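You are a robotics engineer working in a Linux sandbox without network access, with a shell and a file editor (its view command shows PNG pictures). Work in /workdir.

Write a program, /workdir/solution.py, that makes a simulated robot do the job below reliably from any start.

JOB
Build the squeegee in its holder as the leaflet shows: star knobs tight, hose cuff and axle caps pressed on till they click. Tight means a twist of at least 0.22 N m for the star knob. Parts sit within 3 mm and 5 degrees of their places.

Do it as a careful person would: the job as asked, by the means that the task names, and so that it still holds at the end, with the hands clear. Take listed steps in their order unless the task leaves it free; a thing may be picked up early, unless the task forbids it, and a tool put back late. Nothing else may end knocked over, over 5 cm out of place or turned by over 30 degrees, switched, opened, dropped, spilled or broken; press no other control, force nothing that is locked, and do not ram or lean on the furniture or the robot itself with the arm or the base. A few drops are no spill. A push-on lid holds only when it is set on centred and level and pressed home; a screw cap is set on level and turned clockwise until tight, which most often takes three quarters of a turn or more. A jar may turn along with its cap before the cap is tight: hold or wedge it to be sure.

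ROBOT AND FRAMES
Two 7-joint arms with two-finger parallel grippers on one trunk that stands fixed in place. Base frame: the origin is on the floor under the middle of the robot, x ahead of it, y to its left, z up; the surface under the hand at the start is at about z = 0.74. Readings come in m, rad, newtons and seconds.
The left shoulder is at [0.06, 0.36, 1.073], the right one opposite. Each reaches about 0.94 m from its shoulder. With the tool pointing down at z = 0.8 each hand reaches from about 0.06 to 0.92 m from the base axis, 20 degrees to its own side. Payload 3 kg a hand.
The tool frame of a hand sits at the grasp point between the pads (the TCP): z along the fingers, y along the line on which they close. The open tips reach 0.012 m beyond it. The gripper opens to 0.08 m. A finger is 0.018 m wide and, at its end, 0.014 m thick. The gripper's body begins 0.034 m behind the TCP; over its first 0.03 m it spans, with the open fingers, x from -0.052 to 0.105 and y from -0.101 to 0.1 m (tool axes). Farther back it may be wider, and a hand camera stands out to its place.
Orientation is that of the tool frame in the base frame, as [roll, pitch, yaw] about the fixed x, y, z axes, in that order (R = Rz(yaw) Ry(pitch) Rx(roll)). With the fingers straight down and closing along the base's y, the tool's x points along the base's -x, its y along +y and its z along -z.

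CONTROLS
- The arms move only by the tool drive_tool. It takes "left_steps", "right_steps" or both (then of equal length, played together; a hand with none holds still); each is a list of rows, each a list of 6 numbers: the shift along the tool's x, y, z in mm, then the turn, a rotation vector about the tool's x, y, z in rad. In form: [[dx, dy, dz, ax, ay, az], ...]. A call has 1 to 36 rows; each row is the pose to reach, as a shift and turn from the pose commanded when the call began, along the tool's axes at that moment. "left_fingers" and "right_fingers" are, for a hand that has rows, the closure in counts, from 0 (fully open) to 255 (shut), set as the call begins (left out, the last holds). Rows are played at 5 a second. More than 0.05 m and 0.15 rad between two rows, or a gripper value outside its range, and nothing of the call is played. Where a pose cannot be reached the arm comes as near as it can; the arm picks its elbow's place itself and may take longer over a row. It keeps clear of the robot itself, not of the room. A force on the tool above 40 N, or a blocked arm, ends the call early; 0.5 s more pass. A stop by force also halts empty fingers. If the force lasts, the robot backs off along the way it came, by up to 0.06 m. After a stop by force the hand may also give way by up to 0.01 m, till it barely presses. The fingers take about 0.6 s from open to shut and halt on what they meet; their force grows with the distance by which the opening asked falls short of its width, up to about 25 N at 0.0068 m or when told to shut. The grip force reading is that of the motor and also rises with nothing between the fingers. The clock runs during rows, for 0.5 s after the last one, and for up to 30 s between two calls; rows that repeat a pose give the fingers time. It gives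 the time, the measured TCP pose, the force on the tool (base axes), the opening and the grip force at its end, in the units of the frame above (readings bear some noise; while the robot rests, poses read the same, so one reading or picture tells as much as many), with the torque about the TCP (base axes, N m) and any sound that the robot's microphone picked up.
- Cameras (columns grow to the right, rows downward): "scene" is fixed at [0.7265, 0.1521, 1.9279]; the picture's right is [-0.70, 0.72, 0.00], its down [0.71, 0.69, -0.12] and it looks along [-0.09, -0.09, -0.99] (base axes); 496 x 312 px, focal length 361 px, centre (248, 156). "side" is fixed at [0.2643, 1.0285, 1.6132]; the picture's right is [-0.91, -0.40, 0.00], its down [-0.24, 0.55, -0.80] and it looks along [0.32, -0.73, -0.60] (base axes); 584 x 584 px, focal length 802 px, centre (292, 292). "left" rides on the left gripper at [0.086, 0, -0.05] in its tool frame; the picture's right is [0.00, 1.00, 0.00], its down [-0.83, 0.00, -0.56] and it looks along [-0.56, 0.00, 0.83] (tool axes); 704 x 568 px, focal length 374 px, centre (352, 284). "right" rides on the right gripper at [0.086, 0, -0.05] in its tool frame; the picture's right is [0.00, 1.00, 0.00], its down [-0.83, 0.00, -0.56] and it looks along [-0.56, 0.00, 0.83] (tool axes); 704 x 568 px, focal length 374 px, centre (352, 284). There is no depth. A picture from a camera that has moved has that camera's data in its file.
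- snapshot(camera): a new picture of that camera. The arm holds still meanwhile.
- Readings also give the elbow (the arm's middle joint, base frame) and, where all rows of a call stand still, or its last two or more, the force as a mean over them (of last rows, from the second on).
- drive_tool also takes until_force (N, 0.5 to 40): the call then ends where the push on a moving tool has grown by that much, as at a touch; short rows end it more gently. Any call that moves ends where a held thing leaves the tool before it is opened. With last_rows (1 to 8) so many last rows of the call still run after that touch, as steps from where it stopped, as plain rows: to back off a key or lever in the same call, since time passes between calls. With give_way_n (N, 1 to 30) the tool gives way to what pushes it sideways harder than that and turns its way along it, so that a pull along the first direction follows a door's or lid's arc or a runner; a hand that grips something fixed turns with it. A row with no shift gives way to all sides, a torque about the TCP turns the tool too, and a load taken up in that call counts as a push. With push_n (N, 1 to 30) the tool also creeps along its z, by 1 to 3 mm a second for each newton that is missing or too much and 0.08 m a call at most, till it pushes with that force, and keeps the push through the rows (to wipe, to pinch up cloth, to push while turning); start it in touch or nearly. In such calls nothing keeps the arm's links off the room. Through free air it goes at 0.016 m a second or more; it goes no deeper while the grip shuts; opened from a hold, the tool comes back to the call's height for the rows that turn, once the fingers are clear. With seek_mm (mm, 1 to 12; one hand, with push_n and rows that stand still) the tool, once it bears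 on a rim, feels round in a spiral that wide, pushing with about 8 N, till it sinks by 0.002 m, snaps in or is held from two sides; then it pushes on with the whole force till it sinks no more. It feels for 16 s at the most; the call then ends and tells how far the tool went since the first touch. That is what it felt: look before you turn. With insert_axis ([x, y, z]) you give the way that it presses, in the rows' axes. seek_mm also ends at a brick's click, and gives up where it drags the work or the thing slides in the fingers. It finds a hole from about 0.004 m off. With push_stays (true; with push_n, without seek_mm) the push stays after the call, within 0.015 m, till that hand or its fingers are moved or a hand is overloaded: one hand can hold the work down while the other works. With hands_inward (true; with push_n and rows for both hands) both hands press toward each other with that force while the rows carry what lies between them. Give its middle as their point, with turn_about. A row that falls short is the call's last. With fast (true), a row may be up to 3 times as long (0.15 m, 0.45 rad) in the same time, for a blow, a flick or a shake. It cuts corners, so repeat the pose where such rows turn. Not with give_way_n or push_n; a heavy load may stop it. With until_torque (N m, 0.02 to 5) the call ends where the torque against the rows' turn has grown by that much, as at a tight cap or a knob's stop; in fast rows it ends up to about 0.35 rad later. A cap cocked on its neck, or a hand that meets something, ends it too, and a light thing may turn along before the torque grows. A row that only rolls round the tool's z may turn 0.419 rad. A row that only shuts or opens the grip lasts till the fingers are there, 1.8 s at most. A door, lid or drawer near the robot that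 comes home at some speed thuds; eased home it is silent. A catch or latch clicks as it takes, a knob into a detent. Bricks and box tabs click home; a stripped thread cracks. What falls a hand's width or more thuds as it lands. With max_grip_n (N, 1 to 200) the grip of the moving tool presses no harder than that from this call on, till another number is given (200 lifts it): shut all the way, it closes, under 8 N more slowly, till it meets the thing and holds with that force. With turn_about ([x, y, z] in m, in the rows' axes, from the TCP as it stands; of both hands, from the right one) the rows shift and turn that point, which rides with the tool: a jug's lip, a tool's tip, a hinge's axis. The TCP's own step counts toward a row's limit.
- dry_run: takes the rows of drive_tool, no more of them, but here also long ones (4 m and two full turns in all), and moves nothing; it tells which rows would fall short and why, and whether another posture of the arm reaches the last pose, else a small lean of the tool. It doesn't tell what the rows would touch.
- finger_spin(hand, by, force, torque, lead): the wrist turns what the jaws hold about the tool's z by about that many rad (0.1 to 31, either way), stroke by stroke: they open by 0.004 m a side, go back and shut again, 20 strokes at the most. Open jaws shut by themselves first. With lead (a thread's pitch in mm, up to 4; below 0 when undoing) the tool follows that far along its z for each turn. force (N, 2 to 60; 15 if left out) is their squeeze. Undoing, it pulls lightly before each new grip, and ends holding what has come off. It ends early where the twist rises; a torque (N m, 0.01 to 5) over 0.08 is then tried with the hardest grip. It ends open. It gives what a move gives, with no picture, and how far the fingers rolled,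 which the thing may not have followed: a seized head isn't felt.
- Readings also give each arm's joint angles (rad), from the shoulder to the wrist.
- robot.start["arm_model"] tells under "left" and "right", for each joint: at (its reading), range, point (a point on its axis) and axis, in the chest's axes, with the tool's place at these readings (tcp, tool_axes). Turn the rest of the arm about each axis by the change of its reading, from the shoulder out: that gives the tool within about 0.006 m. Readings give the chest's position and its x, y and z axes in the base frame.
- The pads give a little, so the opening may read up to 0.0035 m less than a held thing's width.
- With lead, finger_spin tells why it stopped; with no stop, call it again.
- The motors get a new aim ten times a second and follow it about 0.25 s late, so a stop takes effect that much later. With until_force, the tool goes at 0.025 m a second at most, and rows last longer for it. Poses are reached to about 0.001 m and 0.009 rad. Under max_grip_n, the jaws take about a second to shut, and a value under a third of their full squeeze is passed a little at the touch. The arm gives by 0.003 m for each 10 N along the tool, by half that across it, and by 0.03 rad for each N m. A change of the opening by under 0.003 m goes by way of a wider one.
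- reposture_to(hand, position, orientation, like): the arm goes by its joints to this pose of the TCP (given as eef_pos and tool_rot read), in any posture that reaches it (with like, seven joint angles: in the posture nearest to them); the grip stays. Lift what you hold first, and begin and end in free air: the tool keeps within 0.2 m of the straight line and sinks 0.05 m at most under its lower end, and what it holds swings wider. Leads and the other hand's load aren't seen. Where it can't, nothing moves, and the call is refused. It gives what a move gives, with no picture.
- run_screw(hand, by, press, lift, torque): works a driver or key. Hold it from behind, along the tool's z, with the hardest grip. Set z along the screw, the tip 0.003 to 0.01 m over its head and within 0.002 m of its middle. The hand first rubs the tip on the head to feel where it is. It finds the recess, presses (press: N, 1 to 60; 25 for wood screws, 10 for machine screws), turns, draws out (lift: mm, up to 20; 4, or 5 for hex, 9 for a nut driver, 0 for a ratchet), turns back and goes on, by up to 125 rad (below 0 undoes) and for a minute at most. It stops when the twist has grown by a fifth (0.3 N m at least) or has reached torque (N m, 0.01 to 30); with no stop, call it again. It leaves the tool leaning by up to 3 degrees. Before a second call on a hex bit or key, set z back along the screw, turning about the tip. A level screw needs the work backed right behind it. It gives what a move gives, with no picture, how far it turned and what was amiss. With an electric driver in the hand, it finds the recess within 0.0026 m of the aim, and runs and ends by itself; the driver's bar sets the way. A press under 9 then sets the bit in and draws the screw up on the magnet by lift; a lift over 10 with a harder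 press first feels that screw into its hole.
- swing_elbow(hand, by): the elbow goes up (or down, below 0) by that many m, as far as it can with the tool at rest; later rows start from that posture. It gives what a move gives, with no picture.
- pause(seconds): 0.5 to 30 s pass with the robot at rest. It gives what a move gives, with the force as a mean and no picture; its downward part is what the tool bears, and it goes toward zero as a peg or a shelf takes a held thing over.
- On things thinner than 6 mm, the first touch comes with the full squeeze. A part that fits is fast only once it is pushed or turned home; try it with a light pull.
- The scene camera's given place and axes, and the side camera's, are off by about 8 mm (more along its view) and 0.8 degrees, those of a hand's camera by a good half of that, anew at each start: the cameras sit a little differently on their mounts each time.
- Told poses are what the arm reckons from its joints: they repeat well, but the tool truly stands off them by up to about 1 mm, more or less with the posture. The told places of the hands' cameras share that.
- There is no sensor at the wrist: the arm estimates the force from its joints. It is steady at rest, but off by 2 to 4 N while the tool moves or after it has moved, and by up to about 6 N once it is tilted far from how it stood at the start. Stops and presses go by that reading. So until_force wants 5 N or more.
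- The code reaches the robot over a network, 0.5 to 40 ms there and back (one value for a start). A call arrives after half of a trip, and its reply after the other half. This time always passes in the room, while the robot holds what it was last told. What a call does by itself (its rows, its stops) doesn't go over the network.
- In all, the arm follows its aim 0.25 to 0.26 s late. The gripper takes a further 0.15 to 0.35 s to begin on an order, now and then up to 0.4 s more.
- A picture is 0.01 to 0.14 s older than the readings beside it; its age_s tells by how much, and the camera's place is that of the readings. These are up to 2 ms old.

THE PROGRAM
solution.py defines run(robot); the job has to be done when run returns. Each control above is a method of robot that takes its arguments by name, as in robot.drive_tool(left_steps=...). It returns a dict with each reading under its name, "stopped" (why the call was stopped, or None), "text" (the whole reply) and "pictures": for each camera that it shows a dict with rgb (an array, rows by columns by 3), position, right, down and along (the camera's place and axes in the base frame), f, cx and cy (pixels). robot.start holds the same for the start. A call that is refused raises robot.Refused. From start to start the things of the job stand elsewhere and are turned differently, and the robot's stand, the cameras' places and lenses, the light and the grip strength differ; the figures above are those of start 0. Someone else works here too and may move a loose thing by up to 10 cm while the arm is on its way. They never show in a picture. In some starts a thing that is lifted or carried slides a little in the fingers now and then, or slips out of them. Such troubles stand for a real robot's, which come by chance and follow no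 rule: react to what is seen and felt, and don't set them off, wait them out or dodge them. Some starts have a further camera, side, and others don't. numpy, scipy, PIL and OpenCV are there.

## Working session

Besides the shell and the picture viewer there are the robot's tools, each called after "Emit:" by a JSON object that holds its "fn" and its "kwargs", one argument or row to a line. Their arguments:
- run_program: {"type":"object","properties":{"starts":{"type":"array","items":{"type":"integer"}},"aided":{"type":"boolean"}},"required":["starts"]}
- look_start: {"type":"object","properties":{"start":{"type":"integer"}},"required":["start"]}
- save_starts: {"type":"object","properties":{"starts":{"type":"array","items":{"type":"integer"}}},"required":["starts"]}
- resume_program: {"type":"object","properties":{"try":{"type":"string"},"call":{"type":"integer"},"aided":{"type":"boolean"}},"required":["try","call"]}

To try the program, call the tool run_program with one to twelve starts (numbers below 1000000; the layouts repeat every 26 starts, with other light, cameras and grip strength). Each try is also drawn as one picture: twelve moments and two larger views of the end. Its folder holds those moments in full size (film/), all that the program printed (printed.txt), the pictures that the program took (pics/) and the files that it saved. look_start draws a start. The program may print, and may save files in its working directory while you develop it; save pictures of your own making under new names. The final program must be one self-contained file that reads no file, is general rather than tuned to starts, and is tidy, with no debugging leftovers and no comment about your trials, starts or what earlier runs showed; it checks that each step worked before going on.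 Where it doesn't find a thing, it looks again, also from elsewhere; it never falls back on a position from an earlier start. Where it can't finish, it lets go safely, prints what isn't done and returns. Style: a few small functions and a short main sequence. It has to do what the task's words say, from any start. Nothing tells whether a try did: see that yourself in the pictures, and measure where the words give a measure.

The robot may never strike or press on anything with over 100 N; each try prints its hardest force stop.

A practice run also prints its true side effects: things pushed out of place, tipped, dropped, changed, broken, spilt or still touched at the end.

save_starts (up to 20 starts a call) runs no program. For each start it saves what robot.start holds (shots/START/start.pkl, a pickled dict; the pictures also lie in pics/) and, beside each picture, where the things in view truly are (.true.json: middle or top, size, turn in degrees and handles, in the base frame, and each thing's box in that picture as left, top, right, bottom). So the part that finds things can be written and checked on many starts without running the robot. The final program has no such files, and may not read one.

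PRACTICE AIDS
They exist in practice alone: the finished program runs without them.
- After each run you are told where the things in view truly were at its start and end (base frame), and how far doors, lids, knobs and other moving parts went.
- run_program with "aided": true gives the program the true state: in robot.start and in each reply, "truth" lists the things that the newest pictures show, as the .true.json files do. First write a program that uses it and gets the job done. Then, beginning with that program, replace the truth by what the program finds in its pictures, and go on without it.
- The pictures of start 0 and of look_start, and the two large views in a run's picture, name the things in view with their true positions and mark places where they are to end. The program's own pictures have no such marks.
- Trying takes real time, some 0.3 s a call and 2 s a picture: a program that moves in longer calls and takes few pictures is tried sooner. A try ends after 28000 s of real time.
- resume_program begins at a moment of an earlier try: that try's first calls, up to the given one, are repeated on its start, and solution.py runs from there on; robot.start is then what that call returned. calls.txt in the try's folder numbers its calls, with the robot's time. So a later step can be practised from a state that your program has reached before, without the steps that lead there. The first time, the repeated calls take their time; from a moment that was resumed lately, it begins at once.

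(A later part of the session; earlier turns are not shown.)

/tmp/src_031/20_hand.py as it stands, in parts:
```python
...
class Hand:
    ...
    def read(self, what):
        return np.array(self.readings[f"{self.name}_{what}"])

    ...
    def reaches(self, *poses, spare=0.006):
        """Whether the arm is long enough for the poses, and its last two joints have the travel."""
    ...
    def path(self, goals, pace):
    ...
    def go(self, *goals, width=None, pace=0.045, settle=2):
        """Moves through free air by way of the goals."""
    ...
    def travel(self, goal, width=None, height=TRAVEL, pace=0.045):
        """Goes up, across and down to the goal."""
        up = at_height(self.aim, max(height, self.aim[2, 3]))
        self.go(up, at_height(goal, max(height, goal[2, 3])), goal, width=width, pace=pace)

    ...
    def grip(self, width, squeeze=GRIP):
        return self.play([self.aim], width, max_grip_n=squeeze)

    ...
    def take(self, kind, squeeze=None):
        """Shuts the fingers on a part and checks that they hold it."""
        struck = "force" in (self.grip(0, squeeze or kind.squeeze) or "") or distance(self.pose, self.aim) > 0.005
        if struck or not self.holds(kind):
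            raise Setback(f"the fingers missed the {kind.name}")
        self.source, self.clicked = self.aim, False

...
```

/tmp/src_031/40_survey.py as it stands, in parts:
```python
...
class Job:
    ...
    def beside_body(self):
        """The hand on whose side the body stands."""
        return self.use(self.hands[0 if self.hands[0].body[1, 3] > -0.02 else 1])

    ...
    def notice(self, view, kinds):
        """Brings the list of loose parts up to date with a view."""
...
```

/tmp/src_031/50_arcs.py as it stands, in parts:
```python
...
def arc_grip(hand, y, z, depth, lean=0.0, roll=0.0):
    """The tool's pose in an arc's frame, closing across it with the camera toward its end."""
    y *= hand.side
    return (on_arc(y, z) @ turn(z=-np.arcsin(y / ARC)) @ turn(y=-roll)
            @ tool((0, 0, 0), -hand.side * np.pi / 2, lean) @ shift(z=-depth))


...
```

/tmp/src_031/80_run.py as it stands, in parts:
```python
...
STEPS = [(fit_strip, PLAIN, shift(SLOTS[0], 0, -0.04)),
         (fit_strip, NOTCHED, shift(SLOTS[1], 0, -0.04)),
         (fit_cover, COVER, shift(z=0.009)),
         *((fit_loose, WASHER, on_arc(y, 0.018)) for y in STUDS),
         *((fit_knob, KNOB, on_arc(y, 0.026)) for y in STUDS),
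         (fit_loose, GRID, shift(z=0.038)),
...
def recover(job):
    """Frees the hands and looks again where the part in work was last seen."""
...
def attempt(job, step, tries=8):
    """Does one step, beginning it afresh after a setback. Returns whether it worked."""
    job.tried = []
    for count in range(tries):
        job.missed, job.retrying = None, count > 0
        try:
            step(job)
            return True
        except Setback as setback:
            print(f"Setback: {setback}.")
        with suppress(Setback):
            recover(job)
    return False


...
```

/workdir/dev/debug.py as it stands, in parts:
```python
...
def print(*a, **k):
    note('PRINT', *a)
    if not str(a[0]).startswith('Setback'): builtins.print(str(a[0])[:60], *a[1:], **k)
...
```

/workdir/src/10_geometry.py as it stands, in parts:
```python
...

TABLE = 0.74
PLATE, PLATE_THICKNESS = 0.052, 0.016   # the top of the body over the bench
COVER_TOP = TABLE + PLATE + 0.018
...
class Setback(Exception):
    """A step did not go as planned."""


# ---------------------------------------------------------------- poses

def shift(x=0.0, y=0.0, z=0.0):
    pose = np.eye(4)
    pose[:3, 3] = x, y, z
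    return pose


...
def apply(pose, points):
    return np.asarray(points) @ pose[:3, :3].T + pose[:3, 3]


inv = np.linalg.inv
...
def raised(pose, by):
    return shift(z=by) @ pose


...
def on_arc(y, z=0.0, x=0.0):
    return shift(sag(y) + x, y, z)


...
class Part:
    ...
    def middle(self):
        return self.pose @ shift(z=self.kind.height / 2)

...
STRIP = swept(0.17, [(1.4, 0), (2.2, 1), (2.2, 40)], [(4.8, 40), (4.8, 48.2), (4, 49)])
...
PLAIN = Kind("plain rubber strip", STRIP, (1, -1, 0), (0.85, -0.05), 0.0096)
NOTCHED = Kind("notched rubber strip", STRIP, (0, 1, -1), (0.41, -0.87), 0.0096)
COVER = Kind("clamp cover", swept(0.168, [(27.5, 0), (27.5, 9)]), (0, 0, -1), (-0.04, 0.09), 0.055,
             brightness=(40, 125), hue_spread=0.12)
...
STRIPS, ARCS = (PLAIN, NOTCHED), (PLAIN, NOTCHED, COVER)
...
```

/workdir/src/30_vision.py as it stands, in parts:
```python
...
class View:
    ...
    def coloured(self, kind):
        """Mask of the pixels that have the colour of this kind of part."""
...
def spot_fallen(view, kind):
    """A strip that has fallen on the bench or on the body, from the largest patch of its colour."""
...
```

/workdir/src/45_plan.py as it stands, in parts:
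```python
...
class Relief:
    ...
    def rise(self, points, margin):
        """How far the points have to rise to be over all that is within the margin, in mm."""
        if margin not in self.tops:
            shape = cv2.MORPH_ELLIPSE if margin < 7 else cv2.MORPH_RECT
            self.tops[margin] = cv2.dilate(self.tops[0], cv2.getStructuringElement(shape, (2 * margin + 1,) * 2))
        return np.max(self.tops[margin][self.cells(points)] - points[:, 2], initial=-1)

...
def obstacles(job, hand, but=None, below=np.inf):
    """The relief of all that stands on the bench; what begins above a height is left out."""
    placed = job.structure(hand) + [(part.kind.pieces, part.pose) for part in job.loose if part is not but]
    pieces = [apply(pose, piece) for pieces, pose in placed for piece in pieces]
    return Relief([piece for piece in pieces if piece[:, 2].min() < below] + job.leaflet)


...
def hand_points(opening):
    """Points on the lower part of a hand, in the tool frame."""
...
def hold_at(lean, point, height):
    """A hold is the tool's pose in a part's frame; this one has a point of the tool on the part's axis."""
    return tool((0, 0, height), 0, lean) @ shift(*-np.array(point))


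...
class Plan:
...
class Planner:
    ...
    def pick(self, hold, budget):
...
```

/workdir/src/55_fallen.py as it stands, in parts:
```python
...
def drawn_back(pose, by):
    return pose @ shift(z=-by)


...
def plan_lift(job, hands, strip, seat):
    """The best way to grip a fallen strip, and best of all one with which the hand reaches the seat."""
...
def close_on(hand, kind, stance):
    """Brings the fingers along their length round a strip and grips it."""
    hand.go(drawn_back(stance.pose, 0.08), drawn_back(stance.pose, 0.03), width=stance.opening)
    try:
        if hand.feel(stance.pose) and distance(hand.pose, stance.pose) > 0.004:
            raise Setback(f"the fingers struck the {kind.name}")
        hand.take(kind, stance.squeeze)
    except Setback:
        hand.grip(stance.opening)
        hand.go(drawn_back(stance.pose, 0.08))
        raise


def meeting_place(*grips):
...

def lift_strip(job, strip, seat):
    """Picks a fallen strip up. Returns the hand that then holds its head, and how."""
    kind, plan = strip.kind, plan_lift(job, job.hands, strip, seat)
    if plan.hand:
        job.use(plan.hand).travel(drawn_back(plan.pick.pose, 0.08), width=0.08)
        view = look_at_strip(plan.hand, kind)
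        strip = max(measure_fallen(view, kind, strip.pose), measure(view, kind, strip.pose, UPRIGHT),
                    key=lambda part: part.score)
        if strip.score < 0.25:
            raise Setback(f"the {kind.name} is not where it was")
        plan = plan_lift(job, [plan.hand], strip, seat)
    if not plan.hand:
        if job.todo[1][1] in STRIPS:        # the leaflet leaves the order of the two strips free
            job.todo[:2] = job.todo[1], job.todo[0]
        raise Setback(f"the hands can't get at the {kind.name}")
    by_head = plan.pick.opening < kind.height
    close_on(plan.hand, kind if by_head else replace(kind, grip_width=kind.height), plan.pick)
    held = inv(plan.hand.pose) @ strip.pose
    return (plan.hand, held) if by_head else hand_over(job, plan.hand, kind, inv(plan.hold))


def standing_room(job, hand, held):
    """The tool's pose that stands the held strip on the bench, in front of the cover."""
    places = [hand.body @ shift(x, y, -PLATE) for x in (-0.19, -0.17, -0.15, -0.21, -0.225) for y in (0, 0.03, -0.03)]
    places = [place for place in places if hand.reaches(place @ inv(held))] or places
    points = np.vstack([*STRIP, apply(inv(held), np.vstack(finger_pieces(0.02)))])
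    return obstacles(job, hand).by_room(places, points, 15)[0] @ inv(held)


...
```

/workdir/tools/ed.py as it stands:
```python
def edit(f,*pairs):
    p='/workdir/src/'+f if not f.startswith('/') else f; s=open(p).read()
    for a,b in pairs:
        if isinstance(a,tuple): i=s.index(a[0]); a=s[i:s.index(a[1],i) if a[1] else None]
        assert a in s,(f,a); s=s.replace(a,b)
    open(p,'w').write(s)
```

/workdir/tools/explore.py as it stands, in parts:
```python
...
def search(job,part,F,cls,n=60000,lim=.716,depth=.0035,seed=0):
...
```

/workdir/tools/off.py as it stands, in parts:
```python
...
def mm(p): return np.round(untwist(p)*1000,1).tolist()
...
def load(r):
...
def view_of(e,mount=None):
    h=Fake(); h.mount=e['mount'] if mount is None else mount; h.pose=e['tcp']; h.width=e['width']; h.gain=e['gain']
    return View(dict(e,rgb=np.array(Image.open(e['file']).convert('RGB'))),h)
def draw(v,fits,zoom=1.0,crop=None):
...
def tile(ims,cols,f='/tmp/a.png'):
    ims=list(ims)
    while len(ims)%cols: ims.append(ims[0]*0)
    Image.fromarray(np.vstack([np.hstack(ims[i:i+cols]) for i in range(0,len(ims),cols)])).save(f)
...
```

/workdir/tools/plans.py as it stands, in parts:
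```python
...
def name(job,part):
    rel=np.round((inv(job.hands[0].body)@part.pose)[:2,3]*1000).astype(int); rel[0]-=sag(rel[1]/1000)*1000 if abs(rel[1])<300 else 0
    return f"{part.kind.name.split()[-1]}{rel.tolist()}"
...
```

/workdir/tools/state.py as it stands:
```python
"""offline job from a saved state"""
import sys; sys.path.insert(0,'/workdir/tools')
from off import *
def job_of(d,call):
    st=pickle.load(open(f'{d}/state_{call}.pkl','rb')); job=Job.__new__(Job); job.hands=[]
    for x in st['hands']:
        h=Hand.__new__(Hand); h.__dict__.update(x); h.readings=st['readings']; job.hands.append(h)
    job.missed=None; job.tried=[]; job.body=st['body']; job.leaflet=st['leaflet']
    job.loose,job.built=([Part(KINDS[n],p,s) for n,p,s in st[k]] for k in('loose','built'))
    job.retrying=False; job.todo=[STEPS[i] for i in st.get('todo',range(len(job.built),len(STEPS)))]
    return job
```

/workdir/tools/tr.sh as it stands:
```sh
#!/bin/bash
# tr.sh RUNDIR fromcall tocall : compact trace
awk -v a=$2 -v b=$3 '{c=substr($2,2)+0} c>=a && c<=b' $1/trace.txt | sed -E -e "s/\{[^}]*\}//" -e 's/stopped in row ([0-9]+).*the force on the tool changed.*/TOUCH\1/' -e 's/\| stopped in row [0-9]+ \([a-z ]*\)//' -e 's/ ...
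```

```bash
cd /workdir; W=190 tools/tr.sh runs/032_start109 80 125 | grep -v "travel>go\|fit body\|let_go>go" | head -48; echo; W=190 tools/tr.sh runs/032_start97 84 99 | grep -v "fit body"; echo;  W=190 tools/tr.sh runs/032_start124 71 84 | grep -v "fit body"
```

```text
c80 v34 LIFT 0.73 [0.6557 0.1491 0.7719] [0.02 0.01 1.  ] 0.6 ('left' [5.4 80.0 52.5] 0.0296)
c81 v34 l close_on>go 5 w>0.0296  p [0.65 0.2298 0.8293] miss [-0.0 0.2 0.2 -1.3 0.4 -1.0] F [-1.1 -0.8 0.1] w 0.03 0.0 
c82 v34 l close_on>feel 9   p [0.6502 0.2299 0.7988] miss [0.7 0.6 -0.3 -1.3 0.4 -1.0] F [1.0 -0.4 1.0] w 0.03 0.0 
c83 v34 l take>grip 1 w>0.0000  p [0.6502 0.2299 0.7989] miss [0.7 0.6 -0.2 -1.3 0.4 -1.0] F [0.7 -0.2 1.6] w 0.0162 21.3 
c84 v34 l carry>go 13   p [0.7896 0.2331 0.8716] miss [-0.1 0.7 -0.5 3.3 -0.1 5.6] F [-0.6 2.2 -1.2] w 0.0159 21.1 
c86 v35 HELD plain rubber strip 0.27 [1.7 -0.8 -1.1 54.8 60.4 -7.1]
c86 v35 PRINT Setback: the plain rubber strip has slid in the fingers.
c87 v35 l put_back>feel 4   p [0.7898 0.2351 0.8792] miss [0.1 1.1 -0.4 5.0 -0.5 5.6] F [-0.9 0.8 -2.2] w 0.0159 21.2 
c88 v35 l put_back>feel 7   p [0.79 0.2346 0.8991] miss [0.3 0.6 -0.9 5.0 -0.5 5.6] F [-0.6 1.6 -3.4] w 0.0159 21.2 
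c90 v35 l put_back>feel 8   p [0.5859 0.2635 0.7988] miss [-0.4 0.1 6.2 -4.9 0.8 0.0] F [-1.0 -0.7 -0.2] w 0.0159 21.2 TOUCH7
c91 v35 l put_back>feel 3   p [0.5858 0.2634 0.7988] miss [-0.5 0.0 6.2 -2.9 0.6 0.0] F [-1.7 -0.5 0.6] w 0.0159 21.1 TOUCH2
c92 v35 l let_go>grip 1 w>0.0239  p [0.5866 0.2627 0.7988] miss [0.8 -0.7 0.0 6.5 -4.1 -0.0] F [0.2 -1.0 0.1] w 0.0238 0.0 
c97 v38 FALLEN plain rubber strip 0.69 [0.592 0.184 0.776] z [0. 0. 1.] x [ 1. -0.  0.] [('clamp' 0.84)]
c97 v38 LIFT 0.69 [0.5922 0.1836 0.776 ] [0. 0. 1.] -0.1 ('left' [8.4 100.0 49.5] 0.0296)
c99 v39 LIFT 0.65 [0.5929 0.1821 0.7724] [0.01 0.01 1.  ] -0.1 ('left' [8.4 100.0 49.5] 0.0296)
c100 v39 l close_on>go 5 w>0.0296  p [0.5926 0.2824 0.8264] miss [0.1 -0.1 -0.3 2.8 4.0 1.1] F [-1.2 -1.2 0.7] w 0.0294 0.1 
c101 v39 l close_on>feel 9   p [0.5921 0.2821 0.7965] miss [0.0 -0.2 -0.2 2.8 4.0 -0.9] F [-0.8 1.6 1.0] w 0.0294 0.0 
c102 v39 l take>grip 1 w>0.0000  p [0.5921 0.2821 0.7964] miss [0.0 -0.2 -0.3 4.8 3.7 -0.9] F [-0.9 1.4 -0.3] w 0.0162 20.5 
c103 v39 l carry>go 17   p [0.7922 0.2517 0.867] miss [0.1 0.0 -2.0 4.8 -0.7 -2.8] F [0.7 0.6 -2.8] w 0.0157 21.2 
c105 v40 HELD plain rubber strip 0.15 [3.9 -0.4 -4.1 -82.5 64.1 -3.0]
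c105 v40 PRINT Setback: the plain rubber strip has slid in the fingers.
c106 v40 l put_back>feel 4   p [0.7919 0.2537 0.8758] miss [-0.3 0.6 -0.2 -1.2 2.4 -2.8] F [-0.1 1.3 -2.4] w 0.0157 20.9 
c107 v40 l put_back>feel 8   p [0.7921 0.2531 0.8998] miss [-0.1 0.0 -0.2 -1.2 2.4 -2.8] F [0.2 1.4 -1.1] w 0.0157 20.7 
c109 v40 l put_back>feel 8   p [0.6432 0.2212 0.7959] miss [0.2 0.2 6.4 -9.2 -0.5 2.0] F [-0.1 -0.4 2.3] w 0.0154 21.0 TOUCH7
c110 v40 l put_back>feel 3   p [0.6433 0.2214 0.7958] miss [0.3 0.4 6.3 -1.5 3.3 0.0] F [-0.2 -0.2 2.2] w 0.0154 20.8 TOUCH2
c111 v40 l let_go>grip 1 w>0.0234  p [0.6428 0.2212 0.7958] miss [-0.5 -0.2 0.0 8.4 -4.5 1.0] F [0.3 0.0 1.9] w 0.0235 0.0 
c112 v40 GAVE UP plain rubber strip
c112 v40 STEP 1 notched rubber strip
c112 v40 MARK before 1 notched rubber strip 112
c118 v43 PRINT Setback: the notched rubber strip was not found.
c121 v45 FALLEN notched rubber strip 0.77 [0.641 0.141 0.759] z [0. 0. 1.] x [ 1.   -0.04  0.  ] [('clamp' 0.45)]
c121 v45 LIFT 0.77 [0.6405 0.1412 0.7589] [0. 0. 1.] -0.1 ('left' [8.4 100.0 49.5] 0.0296)
c123 v46 LIFT 0.75 [0.6418 0.1377 0.7622] [0. 0. 1.] -0.1 ('left' [8.4 100.0 49.5] 0.0296)
c124 v46 l close_on>go 5 w>0.0296  p [0.6432 0.238 0.8165] miss [-0.8 0.1 -0.3 3.5 -0.9 0.9] F [-0.2 0.3 1.6] w 0.0297 0.0 
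c125 v46 l close_on>feel 9   p [0.6435 0.2377 0.7867] miss [-0.5 -0.1 -0.1 3.5 -0.9 0.9] F [-0.6 0.2 1.0] w 0.0297 0.0 

c84 v32 l carry>go 17   p [0.5954 0.1007 0.9033] miss [-0.1 0.1 -0.3 -1.7 1.4 -6.2] F [0.1 -1.3 1.2] w 0.0487 27.5 
c85 v32 r travel>go 13 w>0.0800  p [0.6542 -0.1249 0.9736] miss [-0.0 0.2 0.5 -0.5 -0.8 1.9] F [2.1 1.0 -2.0] w 0.08 0.0 
c87 v33 r close_on>go 5 w>0.0350  p [0.6861 -0.1002 0.9391] miss [-0.2 -0.0 -0.4 -3.7 -0.3 0.5] F [0.9 0.9 -3.2] w 0.0355 0.0 
c88 v33 r close_on>feel 9   p [0.7035 -0.0886 0.9172] miss [0.0 -0.5 -0.9 -3.7 -0.3 0.5] F [1.0 1.2 -1.4] w 0.0355 0.1 
c89 v33 r take>grip 1 w>0.0000  p [0.7035 -0.0886 0.9172] miss [0.0 -0.5 -0.9 -5.8 -1.0 2.4] F [2.0 1.3 -2.3] w 0.0088 28.4 
c90 v33 l hand_over>grip 1 w>0.0800  p [0.5953 0.1005 0.9031] miss [-0.2 -0.1 -0.5 -1.7 1.4 -6.2] F [0.7 0.2 0.6] w 0.0798 0.2 
c91 v33 l hand_over>go 4   p [0.6496 0.1188 0.9589] miss [-0.7 0.1 -0.1 -1.7 1.4 -6.2] F [0.5 -0.8 0.5] w 0.0798 0.1 
c92 v33 l travel>go 23   p [0.6813 0.5097 0.9991] miss [1.4 -0.4 -0.9 3.5 1.0 -2.9] F [-0.4 0.9 -1.8] w 0.0798 0.0 
c93 v33 r carry>go 20   p [0.6721 -0.0994 0.8093] miss [-0.0 -0.3 0.2 -0.4 -3.6 -1.7] F [1.1 0.7 -0.1] w 0.0089 28.4 
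c94 v33 r retrieve>feel 8   p [0.6717 -0.0987 0.8083] miss [-0.4 0.4 19.2 -0.6 3.6 4.3] F [-0.4 -1.0 -2.2] w 0.0089 28.3 TOUCH3
c95 v33 r retrieve>feel 7   p [0.6722 -0.1001 0.8071] miss [0.1 -1.0 18.0 -2.8 4.3 -4.7] F [0.6 0.8 -1.6] w 0.0089 27.8 TOUCH2
c96 v33 r let_go>grip 1 w>0.0169  p [0.6724 -0.1 0.8072] miss [0.2 0.1 0.1 4.5 -8.6 0.0] F [-0.6 0.6 -0.6] w 0.0169 0.1 
c97 v33 r let_go>go 4   p [0.6718 -0.1003 0.8571] miss [-0.4 -0.2 -0.0 4.1 -6.6 0.0] F [-1.1 -0.5 -0.8] w 0.0169 0.0 
c98 v33 r travel>go 15   p [0.6795 -0.51 0.9994] miss [-0.4 -0.1 -0.6 3.3 -9.0 0.1] F [0.1 -0.7 -0.5] w 0.0169 0.1 
c99 v33 l travel>go 16 w>0.0800  p [0.6659 0.0011 1.0005] miss [0.1 0.3 0.4 1.5 -1.0 2.6] F [0.2 -1.5 0.3] w 0.0798 0.0 

c71 v27 LIFT 0.28 [0.7014 0.0464 0.7729] [ 0.34 -0.04  0.94] 0.3 ('left' [12.1 120.0 49.5] 0.0296)
c72 v27 l close_on>go 5 w>0.0296  p [0.7176 0.1647 0.8305] miss [0.4 0.5 -0.0 0.2 4.0 2.5] F [2.0 -2.4 0.6] w 0.0314 0.0 
c73 v27 l close_on>feel 9   p [0.7073 0.1657 0.8021] miss [0.4 0.4 -0.2 0.3 4.9 2.4] F [1.3 -0.3 0.1] w 0.0295 0.1 
c74 v27 l take>grip 1 w>0.0000  p [0.7073 0.1657 0.8018] miss [0.4 0.4 -0.5 4.3 4.4 2.5] F [1.0 0.2 -0.4] w 0.009 27.2 
c75 v27 l carry>go 11   p [0.7954 0.1711 0.868] miss [0.2 0.2 -0.2 -0.2 1.8 -0.4] F [1.7 2.2 -5.0] w 0.0089 26.9 
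c76 v27 l travel>go 5   p [0.7948 0.1721 0.8647] miss [-0.4 -0.2 0.2 -1.2 -0.4 -0.3] F [3.1 1.7 -3.6] w 0.0089 27.0 
c77 v28 HELD plain rubber strip 0.68 [3.5 0.2 6.2 1.9 -44.4 11.9]
c77 v28 PRINT Setback: the plain rubber strip has slid in the fingers.
c78 v28 l put_back>feel 4   p [0.7955 0.1726 0.8743] miss [0.3 0.3 -0.2 -1.2 -0.4 -0.3] F [3.4 2.5 -3.6] w 0.0089 27.0 
c79 v28 l put_back>feel 8   p [0.7953 0.1723 0.9001] miss [0.1 -0.0 0.1 -1.2 -0.4 -0.3] F [2.7 0.5 -3.1] w 0.0089 27.4 
c80 v28 l travel>go 14   p [0.6065 0.2011 0.8083] miss [-0.1 -0.3 0.1 0.6 0.6 1.6] F [1.3 0.4 -2.6] w 0.0089 26.7 
c81 v28 l put_back>feel 8   p [0.6072 0.1996 0.7941] miss [0.6 -1.8 5.4 2.2 -1.8 1.6] F [3.3 0.0 -2.2] w 0.0089 27.4 TOUCH8
c82 v28 l put_back>feel 3   p [0.6068 0.2005 0.7946] miss [0.2 -0.9 5.9 1.8 -3.7 1.6] F [2.3 -0.3 -2.6] w 0.0088 27.4 TOUCH3
c83 v28 l let_go>grip 1 w>0.0168  p [0.6068 0.2005 0.7946] miss [0.0 0.0 0.0 0.0 0.0 -0.0] F [2.9 -0.4 -2.5] w 0.0168 0.0 
c84 v28 l let_go>go 4   p [0.6069 0.2007 0.8445] miss [0.1 0.2 -0.1 1.8 -1.4 -0.0] F [1.1 -1.7 -0.5] w 0.0168 0.1 
```

```bash
cd /workdir; python3 - <<'E'
import sys; sys.path.insert(0,'tools')
from off import *
ims=[]
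for s,idx in (('109',(34,35,37,39,40,42)),('97',(32,33,34)),('124',(27,28,30))):
    log=load('runs/032_start'+s)
    for i in idx:
        e=log[i]; v=view_of(e); fs=[f for f in e['fits'] if 'plain' in f[0]]
        im=draw(v,[(fs[-1][0],fs[-1][2])] if fs else [],0.55); cv2.putText(im,f"{s} {i} {e['tag']}",(4,16),0,0.5,(255,0,255),2); ims.append(im)
tile(ims,4)
E
```

```text
(no output)
```

View /tmp/a.png

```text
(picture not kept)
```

```bash
cd /workdir; cat src/55_fallen.py | sed -n 1,50p
```

```text
# ---------------------------------------------------------------- a strip that has fallen

# Ways to hold a strip, by its head or across its height: the tool's roll, its depth and the squeeze.
STRIP_HOLDS = [(0, 0.005, GRIP), (0, 0.008, GRIP), (0.7, 0.0092, 12),
               *product((np.pi / 2, -np.pi / 2), (0.003, 0.007), [GRIP])]


def drawn_back(pose, by):
    return pose @ shift(z=-by)


def look_at_strip(hand, kind):
    """A view for a strip that may lie on anything, with the other strip left out."""
    view = hand.look()
    other = cv2.morphologyEx(view.coloured(STRIPS[kind is PLAIN]), cv2.MORPH_OPEN, np.ones((3, 3)))
    view.open[cv2.dilate(other, np.ones((9, 9))) > 0] = 0
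    return view


def find_fallen(job, hand, kind):
    """Looks for a strip on the bench and on the body, in whatever pose, and notes what lies round it."""
    found, other = [], STRIPS[kind is PLAIN]
    job.loose = [part for part in job.loose if part.kind not in STRIPS]
    for x, y in ((-0.12, 0.02), (-0.02, 0.02), (-0.1, -0.08)):
        if not any(part.score > 0.68 for part in found):
            hand.travel(overlook(hand, apply(hand.body, (x, hand.side * y, -PLATE)), 0.36), width=0.08)
            job.notice(job.look_at_bench(hand), [wanted for wanted in job.kinds if wanted is not kind])
            found.append(spot_fallen(look_at_strip(hand, kind), kind))
            if other in job.kinds and all(part.kind is not other for part in job.loose):
                job.loose += [part for part in [spot_fallen(look_at_strip(hand, other), other)] if part.score > 0.5]
    return max(found, key=lambda part: part.score)


def plan_lift(job, hands, strip, seat):
    """The best way to grip a fallen strip, and best of all one with which the hand reaches the seat."""
    best, kind = Plan(), strip.kind
    for hand in hands:
        relief = obstacles(job, hand)
        for y, (roll, depth, squeeze), lean, play in product((0.1, 0.08, 0.12, 0.14, 0.16), STRIP_HOLDS,
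                                                             (0, 0.25, -0.25), (0.02, 0.01)):
            z, width = (kind.height / 2, kind.height) if abs(roll) > 1 else (0.0445, kind.grip_width + 0.004 * roll)
            hold = arc_grip(hand, y, z, depth, lean, roll)
            poses = [drawn_back(strip.pose @ hold, by) for by in (0, 0.02, 0.04, 0.08)]
            cost = abs(roll) + 20 * abs(y - 0.1) + 3 * abs(lean) + 100 * depth - 30 * play
            cost += 2 * (abs(roll) > 1 or not hand.reaches(hand.body @ seat @ hold))
            if cost < best.cost and poses[0][2, 2] < -0.6 and hand.reaches(*poses):
                points = [apply(pose, hand_points(width + play)) for pose in poses]
                cost += relief.crowding(np.vstack([apply(poses[0], hand_points(width)), *points]))
```

```bash
cd /workdir; cp -r src /tmp/src_032; python3 - <<'E'
import sys; sys.path.insert(0,'tools')
from ed import edit
edit('10_geometry.py',("TABLE = 0.74\n","TABLE, TABLE_EDGE = 0.74, 0.555\n"))
edit('55_fallen.py',
("""    best, kind = Plan(), strip.kind
    for hand in hands:
        relief = obstacles(job, hand)
""","""    best, kind, brushed = Plan(), strip.kind, copy(job)     # the fingertips may brush a strip that lies under it
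    brushed.loose = [replace(part, pose=raised(part.pose, -0.005 * (part.kind in STRIPS and part.fallen)))
                     for part in job.loose]
    for hand in hands:
        relief = obstacles(brushed, hand)
"""),
("""        hand.take(kind, stance.squeeze)
    except""","""        hand.take(kind, stance.squeeze)
        for _ in range(2):
            if hand.width > kind.grip_width + 0.005:        # the other strip is between the fingertips too
                hand.grip(stance.opening)
                hand.go(drawn_back(hand.aim, 0.003))
                hand.take(kind, stance.squeeze)
    except"""),
("""def lift_strip(""",'''def tug(hand, strip):
    """Presses the shut fingertips on a strip that lies against the body, and draws it toward the robot."""
    spot = (strip.pose @ on_arc(hand.side * 0.035, 0.034))[:3, 3]
    pose = shift(*spot) @ hold_at(-0.3, (0.009, 0, 0.012), -0.003)
    hand.travel(raised(pose, 0.035), width=0)
    hand.feel(pose)
    hand.feel(shift(-0.06) @ raised(hand.aim, 0.0005), force=15, pace=0.005)
    hand.go(raised(hand.aim, 0.05))


def lift_strip('''),
("""        if job.todo[1][1] in STRIPS:        # the leaflet""","""        if -0.09 < (inv(job.hands[0].body) @ strip.middle)[0, 3] < -0.02:
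            tug(job.beside_body(), strip)
        elif job.todo[1][1] in STRIPS:      # the leaflet"""),
("""    places = [hand.body @ shift(x, y, -PLATE) for x in (-0.19, -0.17, -0.15, -0.21, -0.225) for y in (0, 0.03, -0.03)]
    places = [place for place in places if hand.reaches(place @ inv(held))] or places
""","""    places = [hand.body @ shift(x, y, -PLATE) for x in (-0.19, -0.17, -0.15, -0.21, -0.225, -0.25, -0.275)
              for y in (0, 0.03, -0.03, 0.06, -0.06)]
    places = [place for place in places if place[0, 3] > TABLE_EDGE + 0.02 and hand.reaches(place @ inv(held))] or places[:1]
"""))
E
cat > /tmp/t4.py <<'E'
import sys,re,time; sys.path.insert(0,'/workdir/tools')
from state import *
def sv(e,kind):
    view=view_of(e)
    other = cv2.morphologyEx(view.coloured(STRIPS[kind is PLAIN]), cv2.MORPH_OPEN, np.ones((3, 3)))
    view.open[cv2.dilate(other, np.ones((9, 9))) > 0] = 0
    return view
s,i=sys.argv[1],int(sys.argv[2]); d='runs/032_start'+s; log=load(d)
mark=int(re.search(r'MARK before 0 plain rubber strip (\d+)',open(d+'/trace.txt').read())[1]); job=job_of(d,mark)
e=log[i]; strip=spot_fallen(sv(e,PLAIN),PLAIN); o=spot_fallen(sv(e,NOTCHED),NOTCHED)
job.loose=[p for p in job.loose if p.kind not in STRIPS]+[o]
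v=view_of(e); job.notice(v,[COVER])
for a,b in ((strip,o),(o,strip)):
    job.loose=[p for p in job.loose if p.kind not in STRIPS]+[b]
    p=plan_lift(job,job.hands,a,STEPS[0][2]); print(s,a.kind.name[:5],round(a.score,2),np.round(a.middle[:3,3],3),p.cost,p.hand and (p.hand.name,mm(p.hold)[:3],p.pick.opening))
job.loose=[p for p in job.loose if p.kind not in STRIPS]+[o]
for h in job.hands:
    held=inv(arc_grip(h,0.1,0.0445,0.005)); pl=standing_room(job,h,held)@held
    print('  room',h.name,pl[:3,3],obstacles(job,h).rise(apply(pl,np.vstack(STRIP)),3))
h=job.hands[0]
print('  x rel',(inv(h.body)@strip.middle)[0,3])
h.travel=lambda p,**k: print('  travel',p[:3,3],h.reaches(p))
def feel(p,**k): h.aim=p; print('  feel',p[:3,3],p[:3,2],h.reaches(p),'rise',obstacles(job,h).rise(apply(p,hand_points(0.0)),2))
h.feel=feel; h.go=lambda p: None
if s=='122': tug(h,strip)
E
(python3 /tmp/t4.py 90 21 > /tmp/o1 2>&1; python3 /tmp/t4.py 122 20 >> /tmp/o1 2>&1 ) & python3 /tmp/t4.py 97 25 > /tmp/o2 2>&1; wait; cat /tmp/o1 /tmp/o2
```

```text
90 plain 0.76 [0.706 0.041 0.746] 4.870796326794897 ('right', [28.5, -158.1, 24.5], np.float64(0.069))
90 notch 0.77 [0.671 0.049 0.744] inf None
  room left [0.5787 0.0503 0.7393] 0.0007228804114935983
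  room right [0.5796 0.0502 0.7396] 0.00039284740625344927
  x rel -0.14721148636614667
122 plain 0.8 [0.741 0.054 0.751] inf None
122 notch 0.66 [0.642 0.063 0.765] -0.09999999999999998 ('left', [8.4, 100.0, 49.5], 0.0296)
  room left [0.5795 0.0503 0.7405] -0.0005327628497489023
  room right [0.5805 0.0528 0.7404] -0.00040057744358823477
  x rel -0.06343160874012954
  travel [0.7378 0.0889 0.8003] True
  feel [0.7378 0.0889 0.7653] [ 0.2955  0.     -0.9553] True rise 0.006306688624724388
  feel [0.6778 0.0889 0.7658] [ 0.2955  0.     -0.9553] True rise -0.003924679162588984
97 plain 0.87 [ 0.696 -0.018  0.747] 4.870796326794897 ('right', [28.5, -158.1, 24.5], np.float64(0.069))
97 notch 0.89 [0.675 0.002 0.744] inf None
  room left [0.579  0.0011 0.7396] 0.00035118895121599714
  room right [0.5798 0.0013 0.74  ] -2.9246820816397623e-05
  x rel -0.15812410940578137
```

```bash
cd /workdir; python3 - <<'E'
import sys; sys.path.insert(0,'tools')
from ed import edit
edit('55_fallen.py',("hold_at(-0.3, (0.009, 0, 0.012), -0.003)","hold_at(-0.15, (0.009, 0, 0.012), -0.003)"),("shift(-0.06) @ raised(hand.aim, 0.0005)","shift(-0.045) @ raised(hand.aim, 0.0005)"))
edit('80_run.py',("""        except Setback as setback:
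            print(f"Setback: {setback}.")
        with suppress(Setback):
            recover(job)""","""        except (Setback, *MISFITS) as setback:
            print(f"Setback: {setback}.")
        with suppress(Setback, *MISFITS):
            recover(job)"""))
edit('10_geometry.py',('''    """A step did not go as planned."""
''','''    """A step did not go as planned."""


MISFITS = (ValueError, cv2.error)   # what a fit to too little of a part may raise
'''))
E
python3 /tmp/t4.py 122 20 | tail -3; ./build.sh final; cp -r src /tmp/src_033; cp solution.py /tmp/solution_033.py; python3 -m pyflakes solution.py; awk 'length>130' solution.py | wc -l; grep -n -i "start [0-9]\|run 0\|trial \|debug\|layout\|pickle\|open(" solution.py | grep -v "trial \*\|for trial\|trial =" | head; python3 -c "import solution; print(len(solution.STEPS))"; wc -l solution.py
```

```text
  travel [0.7398 0.0889 0.7994] True
  feel [0.7398 0.0889 0.7644] [ 0.1494  0.     -0.9888] True rise -0.001296933674627354
  feel [0.6948 0.0889 0.7649] [ 0.1494  0.     -0.9888] True rise -0.001796933674627299
1
20
2019 solution.py
python3.13: No module named pyflakes
```

```bash
cd /workdir; wc -l solution.py; cmp solution.py /tmp/solution_033.py && echo same; python3 -c "import solution; print('ok')"
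```

```text
2019 solution.py
same
ok
```

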